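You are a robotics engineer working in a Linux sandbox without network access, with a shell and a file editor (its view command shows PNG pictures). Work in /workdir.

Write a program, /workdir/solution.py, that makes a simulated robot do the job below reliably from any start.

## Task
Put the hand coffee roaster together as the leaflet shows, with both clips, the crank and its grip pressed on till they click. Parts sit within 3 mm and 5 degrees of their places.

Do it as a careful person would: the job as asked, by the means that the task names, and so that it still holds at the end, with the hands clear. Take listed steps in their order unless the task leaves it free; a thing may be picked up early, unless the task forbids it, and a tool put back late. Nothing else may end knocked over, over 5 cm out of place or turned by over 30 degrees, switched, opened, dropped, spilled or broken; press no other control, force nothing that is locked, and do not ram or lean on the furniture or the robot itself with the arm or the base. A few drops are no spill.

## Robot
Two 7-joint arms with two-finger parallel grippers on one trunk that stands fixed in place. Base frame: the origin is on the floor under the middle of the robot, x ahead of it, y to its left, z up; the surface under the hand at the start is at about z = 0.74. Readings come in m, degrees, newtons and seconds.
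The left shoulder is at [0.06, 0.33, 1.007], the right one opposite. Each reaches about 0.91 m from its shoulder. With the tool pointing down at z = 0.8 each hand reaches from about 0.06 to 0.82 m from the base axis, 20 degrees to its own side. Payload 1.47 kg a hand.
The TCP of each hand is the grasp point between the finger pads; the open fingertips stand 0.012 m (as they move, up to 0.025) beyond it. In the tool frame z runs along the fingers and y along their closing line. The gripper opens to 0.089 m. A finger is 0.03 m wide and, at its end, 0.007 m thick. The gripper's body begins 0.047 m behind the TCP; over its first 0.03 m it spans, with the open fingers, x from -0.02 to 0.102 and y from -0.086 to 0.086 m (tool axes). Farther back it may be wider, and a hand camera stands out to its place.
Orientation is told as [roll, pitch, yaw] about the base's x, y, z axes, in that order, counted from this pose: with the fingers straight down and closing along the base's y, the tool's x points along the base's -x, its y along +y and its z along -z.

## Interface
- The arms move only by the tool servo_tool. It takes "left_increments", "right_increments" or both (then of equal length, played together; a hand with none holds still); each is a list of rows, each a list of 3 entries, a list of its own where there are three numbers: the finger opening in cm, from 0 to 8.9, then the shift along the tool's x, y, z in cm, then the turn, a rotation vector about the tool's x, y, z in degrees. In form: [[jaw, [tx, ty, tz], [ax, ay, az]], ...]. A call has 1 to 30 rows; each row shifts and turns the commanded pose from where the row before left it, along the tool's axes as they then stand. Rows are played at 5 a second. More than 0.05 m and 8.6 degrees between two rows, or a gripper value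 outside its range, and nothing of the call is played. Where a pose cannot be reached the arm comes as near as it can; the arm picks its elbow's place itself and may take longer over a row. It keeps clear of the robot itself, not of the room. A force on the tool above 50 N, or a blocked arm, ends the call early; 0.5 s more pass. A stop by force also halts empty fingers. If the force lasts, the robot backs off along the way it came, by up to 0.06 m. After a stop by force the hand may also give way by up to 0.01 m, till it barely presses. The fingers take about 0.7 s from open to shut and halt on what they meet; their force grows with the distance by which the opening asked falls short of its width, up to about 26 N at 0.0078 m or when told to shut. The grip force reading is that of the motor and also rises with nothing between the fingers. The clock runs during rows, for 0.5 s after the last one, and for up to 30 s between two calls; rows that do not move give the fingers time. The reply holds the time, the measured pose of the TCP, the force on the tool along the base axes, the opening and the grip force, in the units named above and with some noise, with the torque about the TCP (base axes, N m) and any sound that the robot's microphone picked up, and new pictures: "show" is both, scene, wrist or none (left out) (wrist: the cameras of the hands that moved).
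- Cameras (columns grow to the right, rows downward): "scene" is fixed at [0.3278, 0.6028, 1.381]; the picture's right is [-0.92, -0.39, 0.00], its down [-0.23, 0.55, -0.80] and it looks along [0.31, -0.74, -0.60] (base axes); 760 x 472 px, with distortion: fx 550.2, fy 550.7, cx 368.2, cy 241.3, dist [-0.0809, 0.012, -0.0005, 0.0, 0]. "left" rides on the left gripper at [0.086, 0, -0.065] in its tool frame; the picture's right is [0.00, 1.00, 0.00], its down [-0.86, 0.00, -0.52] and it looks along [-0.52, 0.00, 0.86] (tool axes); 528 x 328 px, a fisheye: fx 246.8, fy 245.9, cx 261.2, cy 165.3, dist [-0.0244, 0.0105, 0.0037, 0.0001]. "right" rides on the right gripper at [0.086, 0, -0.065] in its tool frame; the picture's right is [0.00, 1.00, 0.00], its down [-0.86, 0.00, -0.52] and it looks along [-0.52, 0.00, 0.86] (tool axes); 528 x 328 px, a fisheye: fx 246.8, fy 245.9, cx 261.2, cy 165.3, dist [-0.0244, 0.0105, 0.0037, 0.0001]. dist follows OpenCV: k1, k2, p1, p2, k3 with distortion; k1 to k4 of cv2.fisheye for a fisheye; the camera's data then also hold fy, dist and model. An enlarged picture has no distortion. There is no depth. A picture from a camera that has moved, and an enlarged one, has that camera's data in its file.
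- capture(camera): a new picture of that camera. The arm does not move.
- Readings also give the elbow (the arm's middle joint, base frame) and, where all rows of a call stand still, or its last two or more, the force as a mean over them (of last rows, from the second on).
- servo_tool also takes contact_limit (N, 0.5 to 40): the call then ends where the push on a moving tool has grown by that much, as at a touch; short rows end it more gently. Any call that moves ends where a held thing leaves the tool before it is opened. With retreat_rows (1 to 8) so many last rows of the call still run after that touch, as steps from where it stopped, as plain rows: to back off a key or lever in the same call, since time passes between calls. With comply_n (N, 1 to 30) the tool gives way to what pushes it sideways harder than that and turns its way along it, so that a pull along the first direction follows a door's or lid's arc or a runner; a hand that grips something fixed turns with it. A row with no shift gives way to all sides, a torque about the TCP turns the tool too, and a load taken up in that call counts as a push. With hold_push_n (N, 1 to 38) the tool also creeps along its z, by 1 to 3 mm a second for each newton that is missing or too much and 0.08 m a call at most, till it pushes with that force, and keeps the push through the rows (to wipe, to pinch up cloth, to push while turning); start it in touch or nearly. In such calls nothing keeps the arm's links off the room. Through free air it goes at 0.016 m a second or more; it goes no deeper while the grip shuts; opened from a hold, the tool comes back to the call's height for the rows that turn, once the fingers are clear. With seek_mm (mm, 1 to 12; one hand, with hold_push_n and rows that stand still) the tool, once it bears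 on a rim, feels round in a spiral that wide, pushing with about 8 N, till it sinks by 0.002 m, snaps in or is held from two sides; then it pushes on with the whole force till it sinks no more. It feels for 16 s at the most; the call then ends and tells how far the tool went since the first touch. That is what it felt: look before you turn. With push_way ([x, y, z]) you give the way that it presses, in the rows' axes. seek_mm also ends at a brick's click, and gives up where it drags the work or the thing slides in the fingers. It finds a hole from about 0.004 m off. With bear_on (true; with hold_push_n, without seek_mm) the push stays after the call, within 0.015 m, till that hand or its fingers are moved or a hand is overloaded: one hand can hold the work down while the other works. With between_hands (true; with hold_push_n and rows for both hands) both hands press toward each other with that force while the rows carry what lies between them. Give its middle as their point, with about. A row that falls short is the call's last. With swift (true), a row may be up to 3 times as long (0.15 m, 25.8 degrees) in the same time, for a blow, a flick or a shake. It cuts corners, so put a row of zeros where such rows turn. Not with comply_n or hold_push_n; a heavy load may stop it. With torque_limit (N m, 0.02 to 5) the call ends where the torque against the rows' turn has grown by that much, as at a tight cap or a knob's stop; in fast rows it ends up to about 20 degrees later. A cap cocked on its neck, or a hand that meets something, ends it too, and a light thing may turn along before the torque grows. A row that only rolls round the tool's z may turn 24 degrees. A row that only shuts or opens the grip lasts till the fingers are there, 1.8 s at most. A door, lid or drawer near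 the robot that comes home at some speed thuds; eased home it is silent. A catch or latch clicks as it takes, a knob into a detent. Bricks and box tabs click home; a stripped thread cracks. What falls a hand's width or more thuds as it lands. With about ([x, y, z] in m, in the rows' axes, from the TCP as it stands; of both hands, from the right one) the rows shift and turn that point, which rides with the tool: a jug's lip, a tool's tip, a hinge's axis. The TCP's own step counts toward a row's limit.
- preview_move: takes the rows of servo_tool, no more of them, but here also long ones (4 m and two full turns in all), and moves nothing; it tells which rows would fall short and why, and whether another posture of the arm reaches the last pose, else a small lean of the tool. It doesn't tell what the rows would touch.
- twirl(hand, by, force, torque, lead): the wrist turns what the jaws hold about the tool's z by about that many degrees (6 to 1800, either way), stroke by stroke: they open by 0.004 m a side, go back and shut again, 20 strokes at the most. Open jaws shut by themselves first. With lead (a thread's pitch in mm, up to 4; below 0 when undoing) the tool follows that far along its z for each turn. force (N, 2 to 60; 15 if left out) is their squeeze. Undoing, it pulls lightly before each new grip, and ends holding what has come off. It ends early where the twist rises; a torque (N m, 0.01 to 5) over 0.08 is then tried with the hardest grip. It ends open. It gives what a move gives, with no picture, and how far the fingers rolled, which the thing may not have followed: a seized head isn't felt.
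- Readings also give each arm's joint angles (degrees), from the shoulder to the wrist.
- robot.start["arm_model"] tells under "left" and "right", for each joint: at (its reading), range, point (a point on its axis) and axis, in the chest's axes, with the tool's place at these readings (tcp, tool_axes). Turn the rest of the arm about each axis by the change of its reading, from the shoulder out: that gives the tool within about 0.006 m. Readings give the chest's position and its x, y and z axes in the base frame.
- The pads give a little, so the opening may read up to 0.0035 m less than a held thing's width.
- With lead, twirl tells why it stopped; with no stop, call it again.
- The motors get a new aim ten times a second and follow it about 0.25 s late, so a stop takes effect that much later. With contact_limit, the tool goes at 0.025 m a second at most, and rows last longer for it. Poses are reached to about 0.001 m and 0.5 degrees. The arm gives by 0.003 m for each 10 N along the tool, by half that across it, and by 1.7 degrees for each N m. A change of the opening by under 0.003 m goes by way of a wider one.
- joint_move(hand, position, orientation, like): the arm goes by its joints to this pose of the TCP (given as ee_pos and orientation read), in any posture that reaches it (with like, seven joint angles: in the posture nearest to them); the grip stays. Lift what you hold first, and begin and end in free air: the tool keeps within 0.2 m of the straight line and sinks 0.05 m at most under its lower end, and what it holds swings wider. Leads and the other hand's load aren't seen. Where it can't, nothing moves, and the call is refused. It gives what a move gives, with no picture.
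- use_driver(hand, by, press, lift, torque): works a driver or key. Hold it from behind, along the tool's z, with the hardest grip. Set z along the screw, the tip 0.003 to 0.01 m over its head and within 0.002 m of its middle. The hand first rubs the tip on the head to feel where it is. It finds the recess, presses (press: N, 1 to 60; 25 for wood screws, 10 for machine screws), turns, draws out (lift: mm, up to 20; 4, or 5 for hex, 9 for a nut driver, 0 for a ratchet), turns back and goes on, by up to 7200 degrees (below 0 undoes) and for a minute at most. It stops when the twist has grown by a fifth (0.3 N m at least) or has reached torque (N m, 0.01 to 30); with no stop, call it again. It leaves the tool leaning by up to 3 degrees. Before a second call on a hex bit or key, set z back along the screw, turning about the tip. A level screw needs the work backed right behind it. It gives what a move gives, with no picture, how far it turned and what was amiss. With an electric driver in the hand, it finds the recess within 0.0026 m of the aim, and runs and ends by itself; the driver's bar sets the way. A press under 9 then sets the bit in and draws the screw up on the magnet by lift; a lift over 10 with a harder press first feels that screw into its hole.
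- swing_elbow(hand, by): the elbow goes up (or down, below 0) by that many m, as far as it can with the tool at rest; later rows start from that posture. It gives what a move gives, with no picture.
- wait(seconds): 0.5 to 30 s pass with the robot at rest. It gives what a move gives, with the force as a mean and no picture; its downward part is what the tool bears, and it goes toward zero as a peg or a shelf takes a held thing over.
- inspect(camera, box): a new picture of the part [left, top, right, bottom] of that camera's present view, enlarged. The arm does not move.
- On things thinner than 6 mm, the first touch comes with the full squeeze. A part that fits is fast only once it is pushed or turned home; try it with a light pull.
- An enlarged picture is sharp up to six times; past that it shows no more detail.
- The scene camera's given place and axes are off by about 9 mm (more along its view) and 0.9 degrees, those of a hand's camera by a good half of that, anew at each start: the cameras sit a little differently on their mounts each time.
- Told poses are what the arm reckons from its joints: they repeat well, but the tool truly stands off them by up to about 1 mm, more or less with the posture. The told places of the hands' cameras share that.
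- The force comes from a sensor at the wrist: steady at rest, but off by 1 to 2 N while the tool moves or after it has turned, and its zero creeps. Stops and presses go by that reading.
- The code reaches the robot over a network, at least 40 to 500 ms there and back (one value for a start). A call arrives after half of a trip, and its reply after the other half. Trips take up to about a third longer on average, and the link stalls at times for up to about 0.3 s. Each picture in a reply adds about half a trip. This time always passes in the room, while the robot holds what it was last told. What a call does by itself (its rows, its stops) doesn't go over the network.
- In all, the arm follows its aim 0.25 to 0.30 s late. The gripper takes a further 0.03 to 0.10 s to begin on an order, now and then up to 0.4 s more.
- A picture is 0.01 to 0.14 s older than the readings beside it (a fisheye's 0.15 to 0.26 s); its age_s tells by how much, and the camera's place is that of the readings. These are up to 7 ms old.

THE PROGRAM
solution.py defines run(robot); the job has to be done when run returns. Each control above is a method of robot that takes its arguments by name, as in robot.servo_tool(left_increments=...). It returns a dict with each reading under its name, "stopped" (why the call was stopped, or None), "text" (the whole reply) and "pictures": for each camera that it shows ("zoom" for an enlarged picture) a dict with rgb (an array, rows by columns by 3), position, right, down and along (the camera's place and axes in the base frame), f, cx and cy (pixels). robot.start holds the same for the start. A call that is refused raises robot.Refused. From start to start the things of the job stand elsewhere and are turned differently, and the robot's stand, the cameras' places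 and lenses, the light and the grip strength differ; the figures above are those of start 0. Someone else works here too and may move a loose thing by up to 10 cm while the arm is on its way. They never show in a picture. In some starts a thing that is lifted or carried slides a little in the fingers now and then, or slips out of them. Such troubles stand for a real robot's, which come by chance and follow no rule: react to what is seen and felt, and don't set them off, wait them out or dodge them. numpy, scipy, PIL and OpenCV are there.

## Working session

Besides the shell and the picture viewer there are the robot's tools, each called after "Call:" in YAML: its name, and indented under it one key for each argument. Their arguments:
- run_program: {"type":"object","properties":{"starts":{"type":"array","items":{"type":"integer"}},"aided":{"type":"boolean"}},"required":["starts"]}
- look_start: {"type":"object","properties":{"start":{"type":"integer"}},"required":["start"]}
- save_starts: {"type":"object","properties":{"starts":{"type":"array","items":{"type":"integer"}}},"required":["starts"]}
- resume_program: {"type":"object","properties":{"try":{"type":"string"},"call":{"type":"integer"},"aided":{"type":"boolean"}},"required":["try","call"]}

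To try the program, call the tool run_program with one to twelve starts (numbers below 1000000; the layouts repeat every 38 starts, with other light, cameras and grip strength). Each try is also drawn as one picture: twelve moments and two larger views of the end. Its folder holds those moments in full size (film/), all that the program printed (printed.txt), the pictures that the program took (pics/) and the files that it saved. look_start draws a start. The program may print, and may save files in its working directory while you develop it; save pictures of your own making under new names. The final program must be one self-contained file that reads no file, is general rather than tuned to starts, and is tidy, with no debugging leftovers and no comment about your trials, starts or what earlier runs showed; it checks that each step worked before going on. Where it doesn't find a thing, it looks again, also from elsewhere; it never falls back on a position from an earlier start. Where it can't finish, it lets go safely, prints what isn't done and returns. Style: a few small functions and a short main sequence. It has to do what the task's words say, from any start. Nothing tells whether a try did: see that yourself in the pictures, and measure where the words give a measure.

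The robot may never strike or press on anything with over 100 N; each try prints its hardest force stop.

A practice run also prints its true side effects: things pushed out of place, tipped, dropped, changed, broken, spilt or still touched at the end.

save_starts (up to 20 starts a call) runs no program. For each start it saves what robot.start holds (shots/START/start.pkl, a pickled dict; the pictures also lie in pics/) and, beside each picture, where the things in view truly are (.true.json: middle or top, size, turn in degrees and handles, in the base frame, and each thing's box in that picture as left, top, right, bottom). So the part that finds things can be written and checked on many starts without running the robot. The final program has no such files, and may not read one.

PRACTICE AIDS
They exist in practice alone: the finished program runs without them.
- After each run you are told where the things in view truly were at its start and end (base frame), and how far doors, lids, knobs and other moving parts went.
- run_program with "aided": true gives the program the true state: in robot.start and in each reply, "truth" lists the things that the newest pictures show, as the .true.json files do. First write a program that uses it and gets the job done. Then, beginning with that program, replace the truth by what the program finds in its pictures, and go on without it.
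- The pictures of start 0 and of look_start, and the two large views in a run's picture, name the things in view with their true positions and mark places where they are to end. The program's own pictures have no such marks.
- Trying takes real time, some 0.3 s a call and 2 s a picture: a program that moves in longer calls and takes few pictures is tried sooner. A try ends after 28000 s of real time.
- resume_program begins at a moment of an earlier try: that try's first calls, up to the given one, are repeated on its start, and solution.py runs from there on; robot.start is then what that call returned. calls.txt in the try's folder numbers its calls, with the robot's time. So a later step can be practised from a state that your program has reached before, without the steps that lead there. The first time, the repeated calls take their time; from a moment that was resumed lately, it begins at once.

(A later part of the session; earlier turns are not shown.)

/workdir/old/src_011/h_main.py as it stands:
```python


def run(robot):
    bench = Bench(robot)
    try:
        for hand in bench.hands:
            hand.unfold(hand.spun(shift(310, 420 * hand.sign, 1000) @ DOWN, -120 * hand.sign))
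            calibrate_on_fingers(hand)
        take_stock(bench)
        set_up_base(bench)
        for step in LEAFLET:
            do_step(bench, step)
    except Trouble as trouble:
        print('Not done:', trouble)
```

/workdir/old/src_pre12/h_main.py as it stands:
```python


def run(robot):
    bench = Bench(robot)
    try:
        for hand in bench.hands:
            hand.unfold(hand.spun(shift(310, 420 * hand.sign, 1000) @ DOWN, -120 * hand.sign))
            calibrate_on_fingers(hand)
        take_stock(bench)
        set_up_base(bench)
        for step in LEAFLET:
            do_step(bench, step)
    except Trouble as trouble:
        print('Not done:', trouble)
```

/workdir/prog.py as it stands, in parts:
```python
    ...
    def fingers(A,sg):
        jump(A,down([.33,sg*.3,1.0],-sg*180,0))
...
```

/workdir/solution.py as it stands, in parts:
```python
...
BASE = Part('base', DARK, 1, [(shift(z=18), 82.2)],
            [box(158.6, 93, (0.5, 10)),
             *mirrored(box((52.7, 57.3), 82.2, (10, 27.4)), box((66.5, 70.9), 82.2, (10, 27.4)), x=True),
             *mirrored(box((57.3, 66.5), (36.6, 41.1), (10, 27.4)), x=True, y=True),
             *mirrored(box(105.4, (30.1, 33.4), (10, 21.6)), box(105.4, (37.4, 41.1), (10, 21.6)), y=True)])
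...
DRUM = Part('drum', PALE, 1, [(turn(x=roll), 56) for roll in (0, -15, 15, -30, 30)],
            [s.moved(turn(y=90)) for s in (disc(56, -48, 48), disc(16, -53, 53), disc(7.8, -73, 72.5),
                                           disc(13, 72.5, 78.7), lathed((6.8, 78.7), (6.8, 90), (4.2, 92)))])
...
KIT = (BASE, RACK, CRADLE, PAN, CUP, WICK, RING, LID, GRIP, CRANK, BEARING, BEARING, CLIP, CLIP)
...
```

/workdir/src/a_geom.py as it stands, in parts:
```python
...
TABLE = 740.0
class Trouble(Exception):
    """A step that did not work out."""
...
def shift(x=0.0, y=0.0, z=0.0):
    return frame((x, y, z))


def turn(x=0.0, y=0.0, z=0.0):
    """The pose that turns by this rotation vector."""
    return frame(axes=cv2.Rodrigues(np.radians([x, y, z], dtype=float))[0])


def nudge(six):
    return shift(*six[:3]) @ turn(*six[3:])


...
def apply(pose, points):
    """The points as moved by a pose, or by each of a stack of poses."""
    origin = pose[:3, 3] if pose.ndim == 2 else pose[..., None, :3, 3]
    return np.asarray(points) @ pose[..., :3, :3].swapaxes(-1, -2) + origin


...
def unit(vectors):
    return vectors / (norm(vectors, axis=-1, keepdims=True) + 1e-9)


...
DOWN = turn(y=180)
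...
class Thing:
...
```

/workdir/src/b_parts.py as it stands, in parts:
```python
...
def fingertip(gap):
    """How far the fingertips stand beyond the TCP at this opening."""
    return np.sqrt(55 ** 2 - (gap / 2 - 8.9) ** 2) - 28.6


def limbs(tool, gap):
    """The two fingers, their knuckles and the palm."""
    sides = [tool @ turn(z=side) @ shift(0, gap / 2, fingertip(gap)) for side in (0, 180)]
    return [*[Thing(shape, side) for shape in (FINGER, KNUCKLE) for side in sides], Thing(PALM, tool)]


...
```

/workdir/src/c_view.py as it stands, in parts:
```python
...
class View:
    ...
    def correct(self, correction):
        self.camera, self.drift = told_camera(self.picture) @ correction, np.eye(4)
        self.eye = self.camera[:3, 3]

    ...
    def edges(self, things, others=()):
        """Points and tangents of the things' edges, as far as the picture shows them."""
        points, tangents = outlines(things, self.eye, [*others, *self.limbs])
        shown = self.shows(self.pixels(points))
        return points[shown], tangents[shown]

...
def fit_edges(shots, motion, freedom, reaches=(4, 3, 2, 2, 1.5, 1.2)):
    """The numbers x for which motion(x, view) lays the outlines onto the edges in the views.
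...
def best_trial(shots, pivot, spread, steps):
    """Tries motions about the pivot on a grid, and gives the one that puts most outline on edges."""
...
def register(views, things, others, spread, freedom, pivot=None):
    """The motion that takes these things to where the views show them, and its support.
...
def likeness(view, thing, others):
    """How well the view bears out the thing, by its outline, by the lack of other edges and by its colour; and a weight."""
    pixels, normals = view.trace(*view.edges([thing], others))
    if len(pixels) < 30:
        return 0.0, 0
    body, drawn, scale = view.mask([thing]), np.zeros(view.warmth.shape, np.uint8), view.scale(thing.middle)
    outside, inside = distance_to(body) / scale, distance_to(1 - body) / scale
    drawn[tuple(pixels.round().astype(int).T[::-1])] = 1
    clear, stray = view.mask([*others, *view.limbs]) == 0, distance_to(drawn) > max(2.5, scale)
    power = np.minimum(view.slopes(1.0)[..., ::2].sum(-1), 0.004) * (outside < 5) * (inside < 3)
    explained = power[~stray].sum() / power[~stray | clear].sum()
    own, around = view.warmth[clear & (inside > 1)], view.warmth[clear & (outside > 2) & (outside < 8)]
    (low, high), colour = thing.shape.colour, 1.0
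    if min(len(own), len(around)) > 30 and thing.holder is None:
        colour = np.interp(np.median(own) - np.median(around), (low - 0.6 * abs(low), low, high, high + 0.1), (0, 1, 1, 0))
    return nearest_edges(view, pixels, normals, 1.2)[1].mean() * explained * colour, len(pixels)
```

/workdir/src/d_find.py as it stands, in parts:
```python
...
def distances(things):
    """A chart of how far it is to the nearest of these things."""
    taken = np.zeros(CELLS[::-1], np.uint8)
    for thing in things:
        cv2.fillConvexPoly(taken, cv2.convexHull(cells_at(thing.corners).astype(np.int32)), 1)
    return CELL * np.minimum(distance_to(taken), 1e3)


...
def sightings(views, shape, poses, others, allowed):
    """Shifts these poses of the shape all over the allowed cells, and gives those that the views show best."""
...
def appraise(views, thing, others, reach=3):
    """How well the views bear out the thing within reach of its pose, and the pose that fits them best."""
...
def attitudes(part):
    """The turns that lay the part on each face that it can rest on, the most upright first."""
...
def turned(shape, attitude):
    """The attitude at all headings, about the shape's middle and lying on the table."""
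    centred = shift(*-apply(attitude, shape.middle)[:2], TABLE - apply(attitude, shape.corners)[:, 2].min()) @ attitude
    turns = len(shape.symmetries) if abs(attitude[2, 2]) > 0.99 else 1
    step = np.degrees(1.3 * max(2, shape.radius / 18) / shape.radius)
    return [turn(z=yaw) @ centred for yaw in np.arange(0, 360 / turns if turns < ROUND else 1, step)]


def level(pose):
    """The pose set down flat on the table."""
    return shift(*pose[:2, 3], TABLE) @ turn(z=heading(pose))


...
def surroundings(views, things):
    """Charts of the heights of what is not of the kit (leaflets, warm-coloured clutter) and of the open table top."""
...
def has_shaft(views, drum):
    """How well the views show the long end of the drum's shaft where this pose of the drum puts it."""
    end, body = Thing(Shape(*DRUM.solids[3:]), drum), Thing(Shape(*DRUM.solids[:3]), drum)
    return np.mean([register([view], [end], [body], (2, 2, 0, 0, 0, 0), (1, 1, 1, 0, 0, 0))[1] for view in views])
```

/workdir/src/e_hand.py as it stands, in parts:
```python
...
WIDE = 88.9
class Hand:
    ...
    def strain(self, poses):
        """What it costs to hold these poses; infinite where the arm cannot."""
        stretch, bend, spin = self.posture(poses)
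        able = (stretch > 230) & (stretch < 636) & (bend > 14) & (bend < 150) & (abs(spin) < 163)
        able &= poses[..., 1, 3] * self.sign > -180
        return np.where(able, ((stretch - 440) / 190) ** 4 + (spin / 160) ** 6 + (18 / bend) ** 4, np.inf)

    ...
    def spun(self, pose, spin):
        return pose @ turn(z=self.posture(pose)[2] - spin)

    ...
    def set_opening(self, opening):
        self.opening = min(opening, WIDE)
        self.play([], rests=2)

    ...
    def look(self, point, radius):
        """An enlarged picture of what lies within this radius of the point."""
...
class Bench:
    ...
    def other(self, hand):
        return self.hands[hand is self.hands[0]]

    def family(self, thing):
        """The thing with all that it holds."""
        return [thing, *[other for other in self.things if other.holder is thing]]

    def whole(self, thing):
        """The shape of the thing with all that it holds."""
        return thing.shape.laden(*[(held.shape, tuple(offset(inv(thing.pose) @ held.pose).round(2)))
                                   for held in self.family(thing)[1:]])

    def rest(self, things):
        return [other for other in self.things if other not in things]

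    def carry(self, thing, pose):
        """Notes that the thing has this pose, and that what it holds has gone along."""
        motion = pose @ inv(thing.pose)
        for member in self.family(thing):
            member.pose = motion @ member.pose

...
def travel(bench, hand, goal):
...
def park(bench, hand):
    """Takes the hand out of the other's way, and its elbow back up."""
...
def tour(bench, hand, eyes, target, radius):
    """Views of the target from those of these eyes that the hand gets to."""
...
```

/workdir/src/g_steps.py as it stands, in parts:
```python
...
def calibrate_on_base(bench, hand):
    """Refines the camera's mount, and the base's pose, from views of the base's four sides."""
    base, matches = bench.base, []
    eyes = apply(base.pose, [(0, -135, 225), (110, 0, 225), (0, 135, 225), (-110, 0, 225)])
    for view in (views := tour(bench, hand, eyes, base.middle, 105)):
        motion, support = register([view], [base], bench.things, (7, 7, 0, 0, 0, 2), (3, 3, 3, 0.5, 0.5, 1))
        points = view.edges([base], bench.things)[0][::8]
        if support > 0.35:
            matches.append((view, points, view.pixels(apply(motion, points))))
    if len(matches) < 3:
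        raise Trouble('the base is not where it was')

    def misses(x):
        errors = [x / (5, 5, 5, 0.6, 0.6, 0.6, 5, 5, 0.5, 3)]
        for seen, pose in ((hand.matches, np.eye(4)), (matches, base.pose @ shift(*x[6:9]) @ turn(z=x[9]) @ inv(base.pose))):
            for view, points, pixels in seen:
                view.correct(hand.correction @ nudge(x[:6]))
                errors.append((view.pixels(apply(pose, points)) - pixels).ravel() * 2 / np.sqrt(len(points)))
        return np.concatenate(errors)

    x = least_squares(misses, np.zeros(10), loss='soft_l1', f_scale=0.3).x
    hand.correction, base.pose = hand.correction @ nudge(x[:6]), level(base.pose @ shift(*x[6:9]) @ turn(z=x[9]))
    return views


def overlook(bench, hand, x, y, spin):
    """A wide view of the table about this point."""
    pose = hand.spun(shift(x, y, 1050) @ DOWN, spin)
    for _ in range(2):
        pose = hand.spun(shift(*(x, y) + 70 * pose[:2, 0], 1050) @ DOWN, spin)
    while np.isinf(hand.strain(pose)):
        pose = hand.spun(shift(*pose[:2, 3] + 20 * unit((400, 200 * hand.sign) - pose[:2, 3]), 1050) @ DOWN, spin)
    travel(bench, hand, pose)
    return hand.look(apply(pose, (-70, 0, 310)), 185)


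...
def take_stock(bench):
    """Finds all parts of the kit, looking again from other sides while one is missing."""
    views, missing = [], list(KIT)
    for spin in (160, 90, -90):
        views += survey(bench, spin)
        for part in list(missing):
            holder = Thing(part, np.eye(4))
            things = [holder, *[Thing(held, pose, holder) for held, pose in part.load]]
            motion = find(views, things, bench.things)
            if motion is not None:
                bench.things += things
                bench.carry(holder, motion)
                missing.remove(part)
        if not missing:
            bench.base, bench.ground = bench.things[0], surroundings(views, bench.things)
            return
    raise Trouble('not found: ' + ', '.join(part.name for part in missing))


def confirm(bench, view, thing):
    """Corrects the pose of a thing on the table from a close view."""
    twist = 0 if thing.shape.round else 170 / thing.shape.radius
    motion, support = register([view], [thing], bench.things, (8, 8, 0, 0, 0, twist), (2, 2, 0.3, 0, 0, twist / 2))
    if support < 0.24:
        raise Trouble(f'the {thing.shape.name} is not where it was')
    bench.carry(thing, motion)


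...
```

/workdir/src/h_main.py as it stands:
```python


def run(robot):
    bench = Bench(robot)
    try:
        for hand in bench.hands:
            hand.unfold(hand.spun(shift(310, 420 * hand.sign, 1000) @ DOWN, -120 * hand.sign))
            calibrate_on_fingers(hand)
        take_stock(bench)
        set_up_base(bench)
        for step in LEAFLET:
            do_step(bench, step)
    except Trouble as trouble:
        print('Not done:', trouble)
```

```bash
cd /workdir && sed -i 's/\[1\].mean() \* explained \* colour/[1].mean() * np.sqrt(explained) * colour/' src/c_view.py && git --version >/dev/null 2>&1; mv src/h_main.py old/h_main_011.py; cat > src/g_look.py <<'E'


# ---------------------------------------------------------------- getting to know the table

def fit_fingers(views, depth):
    """The support, the camera's correction and the matched points for a fit to the fingers that begins at this depth."""
    for view in views:
        view.correct(shift(z=depth))
    camera, shots = views[0].camera, [(view, *view.edges(view.limbs[:2])) for view in views]
    rough = best_trial(shots, camera, (15, 15, 0, 0, 0, 0), (0.9, 0.9, 1))
    x, support = fit_edges(shots, lambda x, _: rough @ camera @ nudge(x) @ inv(camera), (3, 3, 3, 0.4, 0.4, 0.4),
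                           (8, 6, 4, 3, 2, 1.5, 1.5))
    motion = rough @ camera @ nudge(x) @ inv(camera)
    matches = [(view, points[::4], view.pixels(apply(motion, points[::4]))) for view, points, _ in shots]
    return support, shift(z=depth) @ inv(camera) @ inv(motion) @ camera, matches


def calibrate_on_fingers(hand):
    """Finds how the camera sits on its mount from the look of the fingers."""
    views = []
    for opening, radius in ((40, 36), (WIDE, 62)):
        hand.set_opening(opening)
        views.append(hand.look(apply(hand.pose, (0, 0, fingertip(opening) - 14)), radius))
    _, hand.correction, hand.matches = max((fit_fingers(views, depth) for depth in range(-24, 25, 3)), key=first)


def calibrate_on_base(bench, hand):
    """Refines the camera's mount, and the base's pose, from views of the base's four sides."""
    base, matches = bench.base, []
    eyes = apply(base.pose, [(0, -135, 225), (110, 0, 225), (0, 135, 225), (-110, 0, 225)])
    for view in (views := tour(bench, hand, eyes, base.middle, 105)):
        motion, support = register([view], [base], bench.things, (7, 7, 0, 0, 0, 2), (3, 3, 3, 0.5, 0.5, 1))
        points = view.edges([base], bench.things)[0][::8]
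        if support > 0.35:
            matches.append((view, points, view.pixels(apply(motion, points))))
    if len(matches) < max(2, len(views) - 1):
        raise Trouble('the base is not where it was')

    def misses(x):
        errors = [x / (5, 5, 5, 0.6, 0.6, 0.6, 5, 5, 0.5, 3)]
        for seen, pose in ((hand.matches, np.eye(4)), (matches, base.pose @ shift(*x[6:9]) @ turn(z=x[9]) @ inv(base.pose))):
            for view, points, pixels in seen:
                view.correct(hand.correction @ nudge(x[:6]))
                errors.append((view.pixels(apply(pose, points)) - pixels).ravel() * 2 / np.sqrt(len(points)))
        return np.concatenate(errors)

    x = least_squares(misses, np.zeros(10), loss='soft_l1', f_scale=0.3).x
    hand.correction, base.pose = hand.correction @ nudge(x[:6]), level(base.pose @ shift(*x[6:9]) @ turn(z=x[9]))
    return views


def overlook(bench, hand, x, y, spin):
    """A wide view of the table about this point."""
    pose = hand.spun(shift(x, y, 1050) @ DOWN, spin)
    for _ in range(2):
        pose = hand.spun(shift(*(x, y) + 70 * pose[:2, 0], 1050) @ DOWN, spin)
    while np.isinf(hand.strain(pose)):
        pose = hand.spun(shift(*pose[:2, 3] + 20 * unit((400, 200 * hand.sign) - pose[:2, 3]), 1050) @ DOWN, spin)
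    travel(bench, hand, pose)
    return hand.look(apply(pose, (-70, 0, 310)), 185)


def survey(bench, spin):
    views = []
    for hand in bench.hands:
        park(bench, bench.other(hand))
        views += [overlook(bench, hand, x, y * hand.sign, -spin * hand.sign)
                  for x, y in ((430, 280), (690, 280), (690, 80), (430, 80))]
    return views


def look_around(bench, point, radius):
    """Views of the point from up to three sides, by the nearer hand."""
    hand, middle = bench.hands[bool(point[1] < 0)], np.array([min(point[0], 700), point[1], TABLE])
    return tour(bench, hand, [middle + apply(turn(z=yaw), (110, 0, 280)) for yaw in (70, 180, 290)], point, radius)


def find(bench, thing, views, poses, least, guesses=()):
    """Notes where the views show the thing, looking closer if in doubt; tells whether they bear it out well enough."""
    shape, others = bench.whole(thing), bench.rest(bench.family(thing))
    sighted = sightings(views, shape, poses, others, bench.table & (distances(others) > 6))
    found = sorted((appraise(views, Thing(shape, pose), others) for pose in [*guesses, *sighted[:int(1 + 200 / shape.radius)]]),
                   key=first, reverse=True)
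    if found and found[0][0] < SURE:
        rivals = [Thing(shape, pose) for score, pose in found[:3] if score > max(0.8 * found[0][0], FAINT)]
        found = [appraise(look_around(bench, rival.middle, shape.radius + 25), rival, others) for rival in rivals]
    score, pose = max(found, key=first, default=(0, None))
    if score > least:
        bench.carry(thing, shift(z=round((pose[2, 3] - thing.pose[2, 3]) * 0)) @ pose)
    return score > least


def take_stock(bench):
    """Finds all parts of the kit, looking again from other sides while one is missing."""
    views, missing = [], list(KIT)
    for spin, least in ((160, 0.36), (90, 0.3), (-90, FAINT)):
        views += survey(bench, spin)
        bench.ground, bench.table = surroundings(views, bench.things)
        for part in list(missing):
            thing, known = Thing(part, np.eye(4)), bench.things
            bench.things = [*known, thing, *[Thing(held, pose, thing) for held, pose in part.load]]
            if find(bench, thing, views, turned(bench.whole(thing), np.eye(4)), least):
                missing.remove(part)
            else:
                bench.things = known
        if not missing:
            break
    else:
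        raise Trouble('not found: ' + ', '.join(part.name for part in missing))
    bench.base, drum = bench.one(BASE), bench.one(DRUM)
    bench.ground, bench.table = surroundings(views, bench.things)
    views = look_around(bench, drum.middle, 110)
    drum.pose = appraise(views, drum, bench.things, 8)[1]
    drum.pose = max((drum.pose, drum.pose @ turn(z=180)), key=lambda pose: has_shaft(views, pose))


def confirm(bench, view, thing):
    """Corrects the pose of a thing that lies about from a close view."""
    score, pose = appraise([view], thing, bench.rest([thing]), 8)
    if score < FAINT:
        raise Trouble(f'the {thing.shape.name} is not where it was')
    bench.carry(thing, pose)


def locate(bench, thing, guesses=()):
    """Finds a thing again that has been moved or has fallen: round where it was, and else all over the table."""
    shape, views = bench.whole(thing), look_around(bench, np.r_[thing.middle[:2], TABLE + 20], 150)
    score, pose = max((appraise(views, Thing(shape, guess), bench.rest(bench.family(thing)), 8) for guess in guesses),
                      key=first, default=(0, None))
    if score > SURE:
        return bench.carry(thing, pose)
    if shape.radius > 70:
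        poses = [pose for pose in turned(shape, np.eye(4)) if pose[:3, 0] @ thing.pose[:3, 0] > 0]
    else:
        poses = [pose for attitude in attitudes(shape) for pose in turned(shape, attitude)]
    for spin, least in ((None, 0.36), (160, 0.3), (90, FAINT)):
        views += survey(bench, spin) if spin else []
        if find(bench, thing, views, poses, least, [pose] if score else []):
            return
    raise Trouble(f'the {shape.name} is lost')
E
grep -n "z=round" src/g_look.py; grep -h "check_seated" runs/011_*/log.txt | sed 's/.*check_seated //' | awk '{n=$1; gsub(/[\[\]]/," "); for(i=1;i<=NF;i++){if($i=="moved"){z=$(i+3);x=$(i+1);y=$(i+2)}; if($i=="sup")s=$(i+1)}; printf "%s %.1f %.1f %s\n",n,sqrt(x*x+y*y),z,s}' | sort | awk '{if($1!=p){printf "\n%s:",$1;p=$1}; printf " %s/%s/%s",$2,$3,$4}'
```

```text
89:        bench.carry(thing, shift(z=round((pose[2, 3] - thing.pose[2, 3]) * 0)) @ pose)

bearing: 0.1/0.9/0.64 0.3/0.6/0.70 0.3/0.7/0.69 0.3/0.8/0.66 0.3/1.0/0.63 0.4/0.1/0.67 0.4/0.6/0.61 0.4/0.8/0.64 0.4/0.8/0.65 0.4/1.0/0.62 0.4/1.1/0.70 0.5/0.8/0.64 0.5/1.0/0.56 0.5/1.0/0.65 0.5/1.0/0.69 0.5/1.1/0.63 0.6/0.9/0.59 0.6/0.9/0.64 0.6/1.0/0.61 0.7/1.0/0.64
burner: 0.3/0.1/0.71 0.3/0.1/0.82 0.3/0.1/0.83 0.4/-0.0/0.71 0.4/0.2/0.77 0.4/0.3/0.64 0.6/-0.1/0.82 0.7/0.1/0.76 0.7/0.7/0.68 0.9/-0.1/0.74 1.0/-0.1/0.77 3.5/-2.2/0.32
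chaff: 0.1/-0.1/0.61 0.4/-0.1/0.60 0.4/-0.2/0.57 0.4/-0.2/0.70 0.5/-0.3/0.62 0.5/-0.6/0.64 0.6/-0.2/0.44 0.6/-0.2/0.61 0.7/-0.1/0.64 0.8/-0.1/0.52 0.8/-0.4/0.57
clip: 0.1/0.2/0.52 0.1/0.7/0.60 0.1/0.9/0.57 0.2/1.2/0.61 0.3/-0.3/0.67 0.3/0.5/0.73 0.4/-0.4/0.38 0.4/0.4/0.58 0.4/0.4/0.67 0.4/0.8/0.56 0.4/1.0/0.59 0.5/1.2/0.67 0.6/1.2/0.59 0.6/1.2/0.73 0.9/0.7/0.63 0.9/0.8/0.55 1.0/0.7/0.44 1.1/-0.1/0.71
crank: 0.3/0.1/0.69 0.3/0.2/0.69 0.5/-0.0/0.66 0.5/-0.5/0.75 0.6/0.1/0.67 0.9/-0.1/0.67 0.9/0.4/0.69 1.4/-0.0/0.71 2.5/-0.4/0.67
drum: 0.1/0.7/0.59 0.3/0.2/0.70 0.3/0.4/0.68 0.4/0.5/0.70 0.8/0.5/0.66 0.9/0.5/0.73 1.1/0.1/0.67 1.2/0.5/0.62 1.4/0.2/0.53 1.4/0.7/0.37
flame: 0.1/-0.2/0.62 0.1/-0.3/0.60 0.1/-0.4/0.63 0.1/-0.8/0.53 0.2/-0.2/0.61 0.2/-0.2/0.61 0.2/-0.3/0.62 0.2/-0.3/0.64 0.2/-2.2/0.57 0.2/0.0/0.68 0.4/-0.1/0.59 0.6/0.1/0.55
grip: 0.1/0.1/0.51 0.7/1.5/0.56 0.8/0.6/0.57 0.8/0.9/0.52 0.8/0.9/0.60 1.2/-0.0/0.55 1.4/0.5/0.72
snuffer: 0.3/-0.0/0.73 0.3/-0.0/0.75 0.3/-0.0/0.76 0.3/-0.3/0.72 0.4/-0.0/0.71 0.4/-0.1/0.68 0.4/-0.1/0.77 0.5/-0.1/0.67 0.5/-0.3/0.69 0.5/0.0/0.73 0.6/-0.1/0.72 1.1/-3.7/0.57
stand: 0.1/-0.1/0.80 0.1/-0.5/0.67 0.1/1.3/0.81 0.2/-0.0/0.70 0.2/-0.5/0.76 0.3/-0.0/0.70 0.3/-0.3/0.77 0.3/-0.3/0.78 0.3/-0.5/0.79 0.3/-0.7/0.77 0.3/-0.9/0.82 0.4/-0.1/0.72 0.4/-0.6/0.70 0.4/-1.0/0.72 0.4/-1.4/0.75 0.4/0.0/0.70 0.5/-0.4/0.82 0.6/-0.4/0.73 0.7/-0.3/0.76 0.7/-0.4/0.74 0.8/-0.8/0.54 1.1/1.3/0.76
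wick: 0.2/-2.7/0.79 0.2/0.6/0.82 0.3/0.5/0.83 0.3/0.6/0.79 0.3/0.6/0.88 0.3/0.7/0.88 0.4/0.5/0.84 0.5/0.5/0.81 0.5/0.6/0.74 0.5/0.9/0.87 1.1/0.8/0.81 1.6/0.7/0.88
wind: 0.1/0.3/0.77 0.2/0.5/0.80 0.3/0.3/0.74 0.3/0.6/0.85 0.4/-0.2/0.84 0.4/-0.4/0.79 0.4/0.4/0.81 0.4/1.1/0.83 0.4/1.2/0.78 0.5/-0.1/0.79 0.6/0.4/0.90 0.7/0.3/0.75 0.8/0.3/0.81 0.8/0.4/0.76 0.8/0.5/0.78 0.8/1.0/0.85 1.1/0.9/0.74 1.3/-0.2/0.76 1.9/-2.2/0.66
```

```bash
cd /workdir && wc -l src/*.py && cat src/a_geom.py src/b_parts.py
```

```text
  241 src/a_geom.py
  115 src/b_parts.py
  177 src/c_view.py
  164 src/d_find.py
  216 src/e_hand.py
   80 src/f_plan.py
  140 src/g_look.py
  400 src/g_steps.py
  252 src/z_dev.py
 1785 total
"""Assembles the hand coffee roaster of the leaflet, guided by the two hand cameras.

Lengths are in millimetres and angles in degrees; poses are 4 x 4 matrices in the base frame.
"""
from dataclasses import dataclass
from functools import lru_cache
from itertools import product

import cv2
import numpy as np
from numpy.linalg import inv, norm
from scipy.ndimage import maximum_filter1d
from scipy.optimize import least_squares
from scipy.spatial import ConvexHull
from scipy.spatial.distance import cdist
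from scipy.spatial.transform import Rotation

TABLE = 740.0


class Trouble(Exception):
    """A step that did not work out."""


# ---------------------------------------------------------------- poses

def frame(origin=(0, 0, 0), axes=np.eye(3)):
    pose = np.eye(4)
    pose[:3, :3], pose[:3, 3] = axes, origin
    return pose


def shift(x=0.0, y=0.0, z=0.0):
    return frame((x, y, z))


def turn(x=0.0, y=0.0, z=0.0):
    """The pose that turns by this rotation vector."""
    return frame(axes=cv2.Rodrigues(np.radians([x, y, z], dtype=float))[0])


def nudge(six):
    return shift(*six[:3]) @ turn(*six[3:])


def offset(pose):
    """The six numbers that nudge() would need for this pose."""
    return np.r_[pose[:3, 3], Rotation.from_matrix(pose[:3, :3]).as_rotvec(degrees=True)]


def apply(pose, points):
    """The points as moved by a pose, or by each of a stack of poses."""
    origin = pose[:3, 3] if pose.ndim == 2 else pose[..., None, :3, 3]
    return np.asarray(points) @ pose[..., :3, :3].swapaxes(-1, -2) + origin


def heading(pose):
    return np.degrees(np.arctan2(pose[1, 0], pose[0, 0]))


def unit(vectors):
    return vectors / (norm(vectors, axis=-1, keepdims=True) + 1e-9)


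def dot(a, b):
    return (a * b).sum(-1)


def angle(a, b):
    return np.degrees(np.arccos(np.clip(dot(a, b), -1, 1)))


def steps_between(a, b, pace):
    """Poses that lead straight from a to b, at most this far and 8 degrees apart."""
    six = offset(inv(a) @ b)
    count = int(max(norm(six[:3]) / pace, norm(six[3:]) / 8.3)) + 1
    return [a @ nudge(six * k / count) for k in range(1, count + 1)]


DOWN = turn(y=180)


# ---------------------------------------------------------------- solid models

def hull_planes(hull):
    return hull.equations[np.unique(hull.equations.round(4), axis=0, return_index=True)[1]]


def hull_edges(hull):
    """Rows of: start, end, and the normals of the two faces that meet there."""
    normals = hull.equations[:, :3]
    return np.array([[*hull.points[np.delete(hull.simplices[a], k)], normals[a], normals[b]]
                     for a, around in enumerate(hull.neighbors) for k, b in enumerate(around)
                     if a < b and normals[a] @ normals[b] < 0.9999])


def span_inside(planes, starts, ways, margin):
    """Where the rays enter and leave a convex body that is grown by the margin."""
    room = margin - planes[:, 3] - starts @ planes[:, :3].T
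    slope = ways @ planes[:, :3].T + 1e-12
    reach = room / slope
    return np.where(slope < 0, reach, 0).max(1), np.where(slope > 0, reach, np.inf).min(1)


class Solid:
    """The convex hull of some corners, less that of a hollow."""

    def __init__(self, corners, hollow=None):
        self.corners, self.hollow_corners = np.array(corners, float), hollow
        hulls = [ConvexHull(c) for c in (corners, hollow) if c is not None]
        self.planes, *self.hollows = [hull_planes(h) for h in hulls]
        self.edges = np.concatenate([hull_edges(h) for h in hulls])

    def moved(self, pose):
        hollow = self.hollow_corners
        return Solid(apply(pose, self.corners), None if hollow is None else apply(pose, hollow))

    def hides(self, points, ways):
        enter, leave = span_inside(self.planes, points, ways, -0.15)
        hit = enter < np.minimum(leave, 1)
        for planes in self.hollows:
            first, last = span_inside(planes, points, ways, 0.15)
            hit &= (first > enter) | (last < leave)
        return hit

    def distance(self, points):
        outer, *inner = [(points @ p[:, :3].T + p[:, 3]).max(1) for p in (self.planes, *self.hollows)]
        return np.max([outer, *[-d for d in inner]], axis=0)

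    def first_hit(self, starts, way):
        """How far each ray goes before it meets the solid."""
        enter, leave = span_inside(self.planes, starts, way, 0)
        for planes in self.hollows:
            first, last = span_inside(planes, starts, way, 0.01)
            enter = np.where((first <= enter) & (enter < last), last, enter)
        return np.where(enter < leave, enter, np.inf)


def box(xs, ys, zs):
    """A pair gives the two sides; a single number gives a width about zero."""
    return Solid(list(product(*[(-s / 2, s / 2) if np.isscalar(s) else s for s in (xs, ys, zs)])))


def circles(*profile):
    angles = np.linspace(0, 2 * np.pi, 40, endpoint=False)
    return [(d / 2 * np.cos(a), d / 2 * np.sin(a), z) for d, z in profile for a in angles]


def disc(diameter, low, high, bore=None, floor=None):
    hollow = circles((bore, floor or low), (bore, high)) if bore else None
    return Solid(circles((diameter, low), (diameter, high)), hollow)


def lathed(*profile):
    """A convex round body, from (diameter, height) pairs."""
    return Solid(circles(*profile))


def plate(outline, thickness):
    return Solid([(x, y, z) for x, z in outline for y in (-thickness / 2, thickness / 2)])


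def mirrored(*solids, x=False, y=False):
    signs = product((1, -1) if x else (1,), (1, -1) if y else (1,))
    return [s.moved(np.diag([a, b, 1.0, 1.0])) for a, b in signs for s in solids]


class Shape:
    """A union of solids, with points spread along its edges."""

    def __init__(self, *solids):
        self.solids = solids
        self.corners = np.concatenate([s.corners for s in solids])
        self.low, self.high = self.corners.min(0), self.corners.max(0)
        self.middle, self.radius = (self.low + self.high) / 2, norm(self.high - self.low) / 2
        self.spacing, edges = np.sqrt(self.radius) / 5, np.concatenate([s.edges for s in solids])
        lengths = norm(edges[:, 1] - edges[:, 0], axis=1)
        ends = np.cumsum(lengths)
        marks = np.arange(0.2, ends[-1], self.spacing)
        k = np.searchsorted(ends, marks)
        self.tangents = (edges[k, 1] - edges[k, 0]) / lengths[k, None]
        self.points = edges[k, 1] - self.tangents * (ends[k] - marks)[:, None]
        self.normals = edges[k, 2:]
        self.sharp = (edges[k, 2] * edges[k, 3]).sum(1) < 0.85

    def hides(self, points, eye):
        return np.any([s.hides(points, eye - points) for s in self.solids], axis=0)

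    def distance(self, points):
        return np.min([s.distance(points) for s in self.solids], axis=0)

    def outline(self, eye):
        """Points and tangents of the edges that an eye at this place sees."""
        facing = np.einsum('nij,nj->ni', self.normals, eye - self.points) > 0
        k = np.flatnonzero(self.sharp | (facing[:, 0] != facing[:, 1]))
        k = k[~self.hides(self.points[k], eye)]
        return self.points[k], self.tangents[k]

    @lru_cache(4096)
    def sketch(self, *way):
        """A few points and tangents of the outline as it is seen from this way."""
        outline = np.array(self.outline(self.middle + 400 * unit(np.array(way))))
        return outline[:, np.linspace(0, outline.shape[1] - 1, 64).astype(int)]


@dataclass(eq=False)
class Thing:
    shape: Shape
    pose: np.ndarray
    holder: 'Thing' = None
    astray: tuple = (0, 0, 0)

    @property
    def middle(self):
        return apply(self.pose, self.shape.middle)

    @property
    def corners(self):
        return apply(self.pose, self.shape.corners)

    def moved(self, motion):
        return Thing(self.shape, motion @ self.pose, self.holder)

    def hides(self, points, eye):
        near = norm(np.cross(unit(points - eye), self.middle - eye), axis=1) < self.shape.radius
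        if near.any():
            near[near] = self.shape.hides(apply(inv(self.pose), points[near]), apply(inv(self.pose), eye))
        return near


def outlines(things, eye, others=()):
    """Points and tangents of the things' edges that the eye sees past the others."""
    found = []
    for thing in things:
        points, tangents = thing.shape.outline(apply(inv(thing.pose), eye))
        points, tangents = apply(thing.pose, points), tangents @ thing.pose[:3, :3].T
        seen = np.ones(len(points), bool)
        for other in {*things, *others} - {thing}:
            seen[seen] = ~other.hides(points[seen], eye)
        found.append(np.hstack([points, tangents])[seen])
    return np.hsplit(np.concatenate(found), 2)


# ---------------------------------------------------------------- the kit

# Colours: by how much, at least and at most, a part is warmer (red over blue) than the table around it.
ANY, NEUTRAL, WARM = (-9, 9), (0.06, 0.35), (0.25, 9)


class Part(Shape):
    """A kind of part.

    turns: in how many turns about its z it is the same. pinches: where the fingers can take it, as
    (a pose whose y is the closing line, width). load: the (part, pose) pairs that it holds at first.
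    """

    def __init__(self, name, colour, turns, pinches, solids, load=()):
        super().__init__(*solids)
        self.name, self.colour, self.pinches, self.load = name, colour, pinches, load
        self.round = turns > 2
        self.symmetries = np.array([turn(z=360 * k / turns) for k in range(turns)])

    @lru_cache
    def laden(self, *load):
        """This part and the (part, place) pairs that it holds, as one part; places as the six numbers of nudge()."""
        solids = [solid.moved(nudge(place)) for part, place in load for solid in part.solids]
        return Part(self.name, self.colour, 1, [], [*self.solids, *solids]) if load else self


ROUND, ACROSS, OUTWARD = 24, turn(z=90), turn(y=90)
BASE = Part('base', ANY, 1, [(shift(z=18), 82.2)],
            [box(158.6, 93, (0.5, 10)),
             *mirrored(box((52.7, 57.3), 82.2, (10, 27.4)), box((66.5, 70.9), 82.2, (10, 27.4)), x=True),
             *mirrored(box((57.3, 66.5), (36.6, 41.1), (10, 27.4)), x=True, y=True),
             *mirrored(box(105.4, (30.1, 33.4), (10, 21.6)), box(105.4, (37.4, 41.1), (10, 21.6)), y=True)])
PAN = Part('chaff pan', ANY, 2, [(shift(z=19), 58), (shift(50, 0, 19) @ ACROSS, 2.5)],
           [Solid(box(102.2, 57.6, (0, 22)).corners, box(97.2, 52.6, (4, 22)).corners), disc(51.4, 4, 9.8, bore=47.6)])
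CUP = Part('burner cup', WARM, ROUND, [(shift(z=25), 44)], [disc(44, 0, 28, bore=38, floor=3)])
WICK = Part('wick', NEUTRAL, ROUND, [(shift(z=14), 32.8)], [lathed((30.6, 0), (32.8, 2.4), (32.8, 17))])
RING = Part('flame ring', NEUTRAL, ROUND, [(shift(z=12), 43.8)],
            [disc(34.5, 0, 6, bore=25), disc(43.8, 6, 14, bore=25)])
LID = Part('snuffer lid', WARM, ROUND, [(shift(z=18.5), 15.9)],
           [disc(22.6, 0, 6), disc(29.8, 6, 9), disc(11.2, 9, 12), disc(15.9, 12, 20.8)])
STAND = Part('stand', WARM, 2, [(shift(z=109), 8), (shift(z=105) @ ACROSS, 43.6)],
             [plate([(-36, 0), (36, 0), (36, 40.4), (21.8, 88), (-21.8, 88), (-36, 40.4)], 8),
              *mirrored(box((10.4, 21.8), 8, (88, 112)), x=True)])
SHIELD = Part('wind shield', WARM, 2, [(shift(z=49), 3)], [box(104, 3, (0, 51.6))])
BEARING = Part('bearing block', WARM, 2, [(shift(z=12.5), 15), (shift(z=12.5) @ ACROSS, 29.6)],
               [box(20, 14.8, (0, 4.5)),
                *mirrored(plate([(4.9, 4.5), (10, 4.5), (10, 15.1), (6, 15.1), (4.9, 11.1)], 14.8), x=True),
                *mirrored(box((10, 14.6), (4.8, 7.4), (0, 15.1)), x=True, y=True)])
DRUM = Part('drum', ANY, 1, [(turn(x=roll), 56) for roll in (0, -15, 15, -30, 30)],
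            [s.moved(turn(y=90)) for s in (disc(56, -48, 48), disc(16, -53, 53), disc(7.8, -73, 72.5),
                                           disc(13, 72.5, 78.7), lathed((6.8, 78.7), (6.8, 90), (4.2, 92)))])
CLIP = Part('clip', NEUTRAL, 2, [(shift(z=15) @ ACROSS, 44), (shift(z=15), 15.7)],
            [box(43.6, 15.5, (8.9, 17.8)),
             *mirrored(plate([(4.5, 8.9), (7.75, 8.9), (7.75, 1.6), (5.6, 0), (4.5, 1.6)], 43.6).moved(ACROSS), y=True)])
CRANK = Part('crank', NEUTRAL, 1, [(shift(z=11), 20), (shift(z=11) @ ACROSS, 20)],
             [disc(19.8, 0, 13.5, bore=7.6), box((9, 45.2), 13.1, (0, 6.2)),
              lathed((7, 6.2), (7, 24.5), (5, 26.3)).moved(shift(38))])
GRIP = Part('grip', WARM, ROUND, [(shift(z=30), 22)],
            [disc(17, 0, 8.2), lathed((17, 8.2), (22, 12), (22, 32.6), (15, 36.5))])
RACK = Part('rack', WARM, 1, [],
            [box(110, (-69, 72), (0, 6)),
             *[box(110, ys, (6, 20)) for ys in ((-69, -59), (-55, -21), (-17, 14.5), (23.5, 52.5), (61.5, 72))]],
            load=[(part, shift(0, y, 6)) for part, y in ((SHIELD, -57), (SHIELD, -19), (STAND, 19), (STAND, 57))])
CRADLE = Part('cradle', ANY, 1, [], mirrored(box(88, (21, 30), (0, 12)), y=True), load=[(DRUM, shift(z=33))])
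KIT = (BASE, RACK, CRADLE, PAN, CUP, WICK, RING, LID, GRIP, CRANK, BEARING, BEARING, CLIP, CLIP)


# ---------------------------------------------------------------- the gripper

def rounded(half_width, far, corner, ys):
    arc = np.radians(np.linspace(0, 90, 6))
    return Solid([(side * (half_width - corner + corner * np.cos(a)), y, z + way * corner * np.sin(a))
                  for side in (1, -1) for way, z in ((1, far - corner), (-1, corner - 39.4))
                  for a in arc for y in ys])


FINGER = Shape(rounded(14.65, -2.05, 3, (0, 2.08)), rounded(15.2, 0, 4, (2.08, 7.23)))
KNUCKLE = Shape(Solid([(x, y, z) for x in (-12, 12) for y, z in ((7, -14), (15, -40), (42, -58), (2, -58))]))
PALM = Shape(box(46, 110, (-150, -47)))
MOUNT = frame((86, 0, -65), Rotation.from_matrix([[0, -.8563, -.5165], [1, 0, 0], [0, -.5165, .8563]]).as_matrix())


def fingertip(gap):
    """How far the fingertips stand beyond the TCP at this opening."""
    return np.sqrt(55 ** 2 - (gap / 2 - 8.9) ** 2) - 28.6


def limbs(tool, gap):
    """The two fingers, their knuckles and the palm."""
    sides = [tool @ turn(z=side) @ shift(0, gap / 2, fingertip(gap)) for side in (0, 180)]
    return [*[Thing(shape, side) for shape in (FINGER, KNUCKLE) for side in sides], Thing(PALM, tool)]


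def lattice(xs, ys, zs, step):
    """Points on the faces of a box."""
    ticks = [np.linspace(low, high, int((high - low) / step) + 2) for low, high in (xs, ys, zs)]
    points = np.array(list(product(*ticks)))
    return points[((points == points.min(0)) | (points == points.max(0))).any(1)]


@lru_cache
def gripper(width, opening):
    """Points on the hand, in its own frame, that bound it while it shuts from this opening to this width."""
    finger = np.r_[lattice((-15.2, 15.2), (0, 1), (-39, 0), 5), lattice((-15.2, 15.2), (0, 1), (-58, -46), 8)]
    outside = opening / 2 + np.interp(finger[:, 2], (-58, -39, -14, 0), (42, 16, 7.3, 7.3))
    finger[:, 1] = width / 2 + finger[:, 1] * (outside - width / 2)
    finger[:, 2] += fingertip(width)
    links = max(opening / 2 + 44, 60)
    return np.concatenate([finger, finger * (1, -1, 1),
                           lattice((-23, 23), (-links, links), (-77, -45), 12),
                           lattice((58, 107), (-28, 28), (-92, -44), 10),
                           lattice((-40, 60), (-62, 62), (-150, -77), 20),
                           lattice((-50, 50), (-50, 50), (-290, -150), 26)]).astype(np.float32)
```

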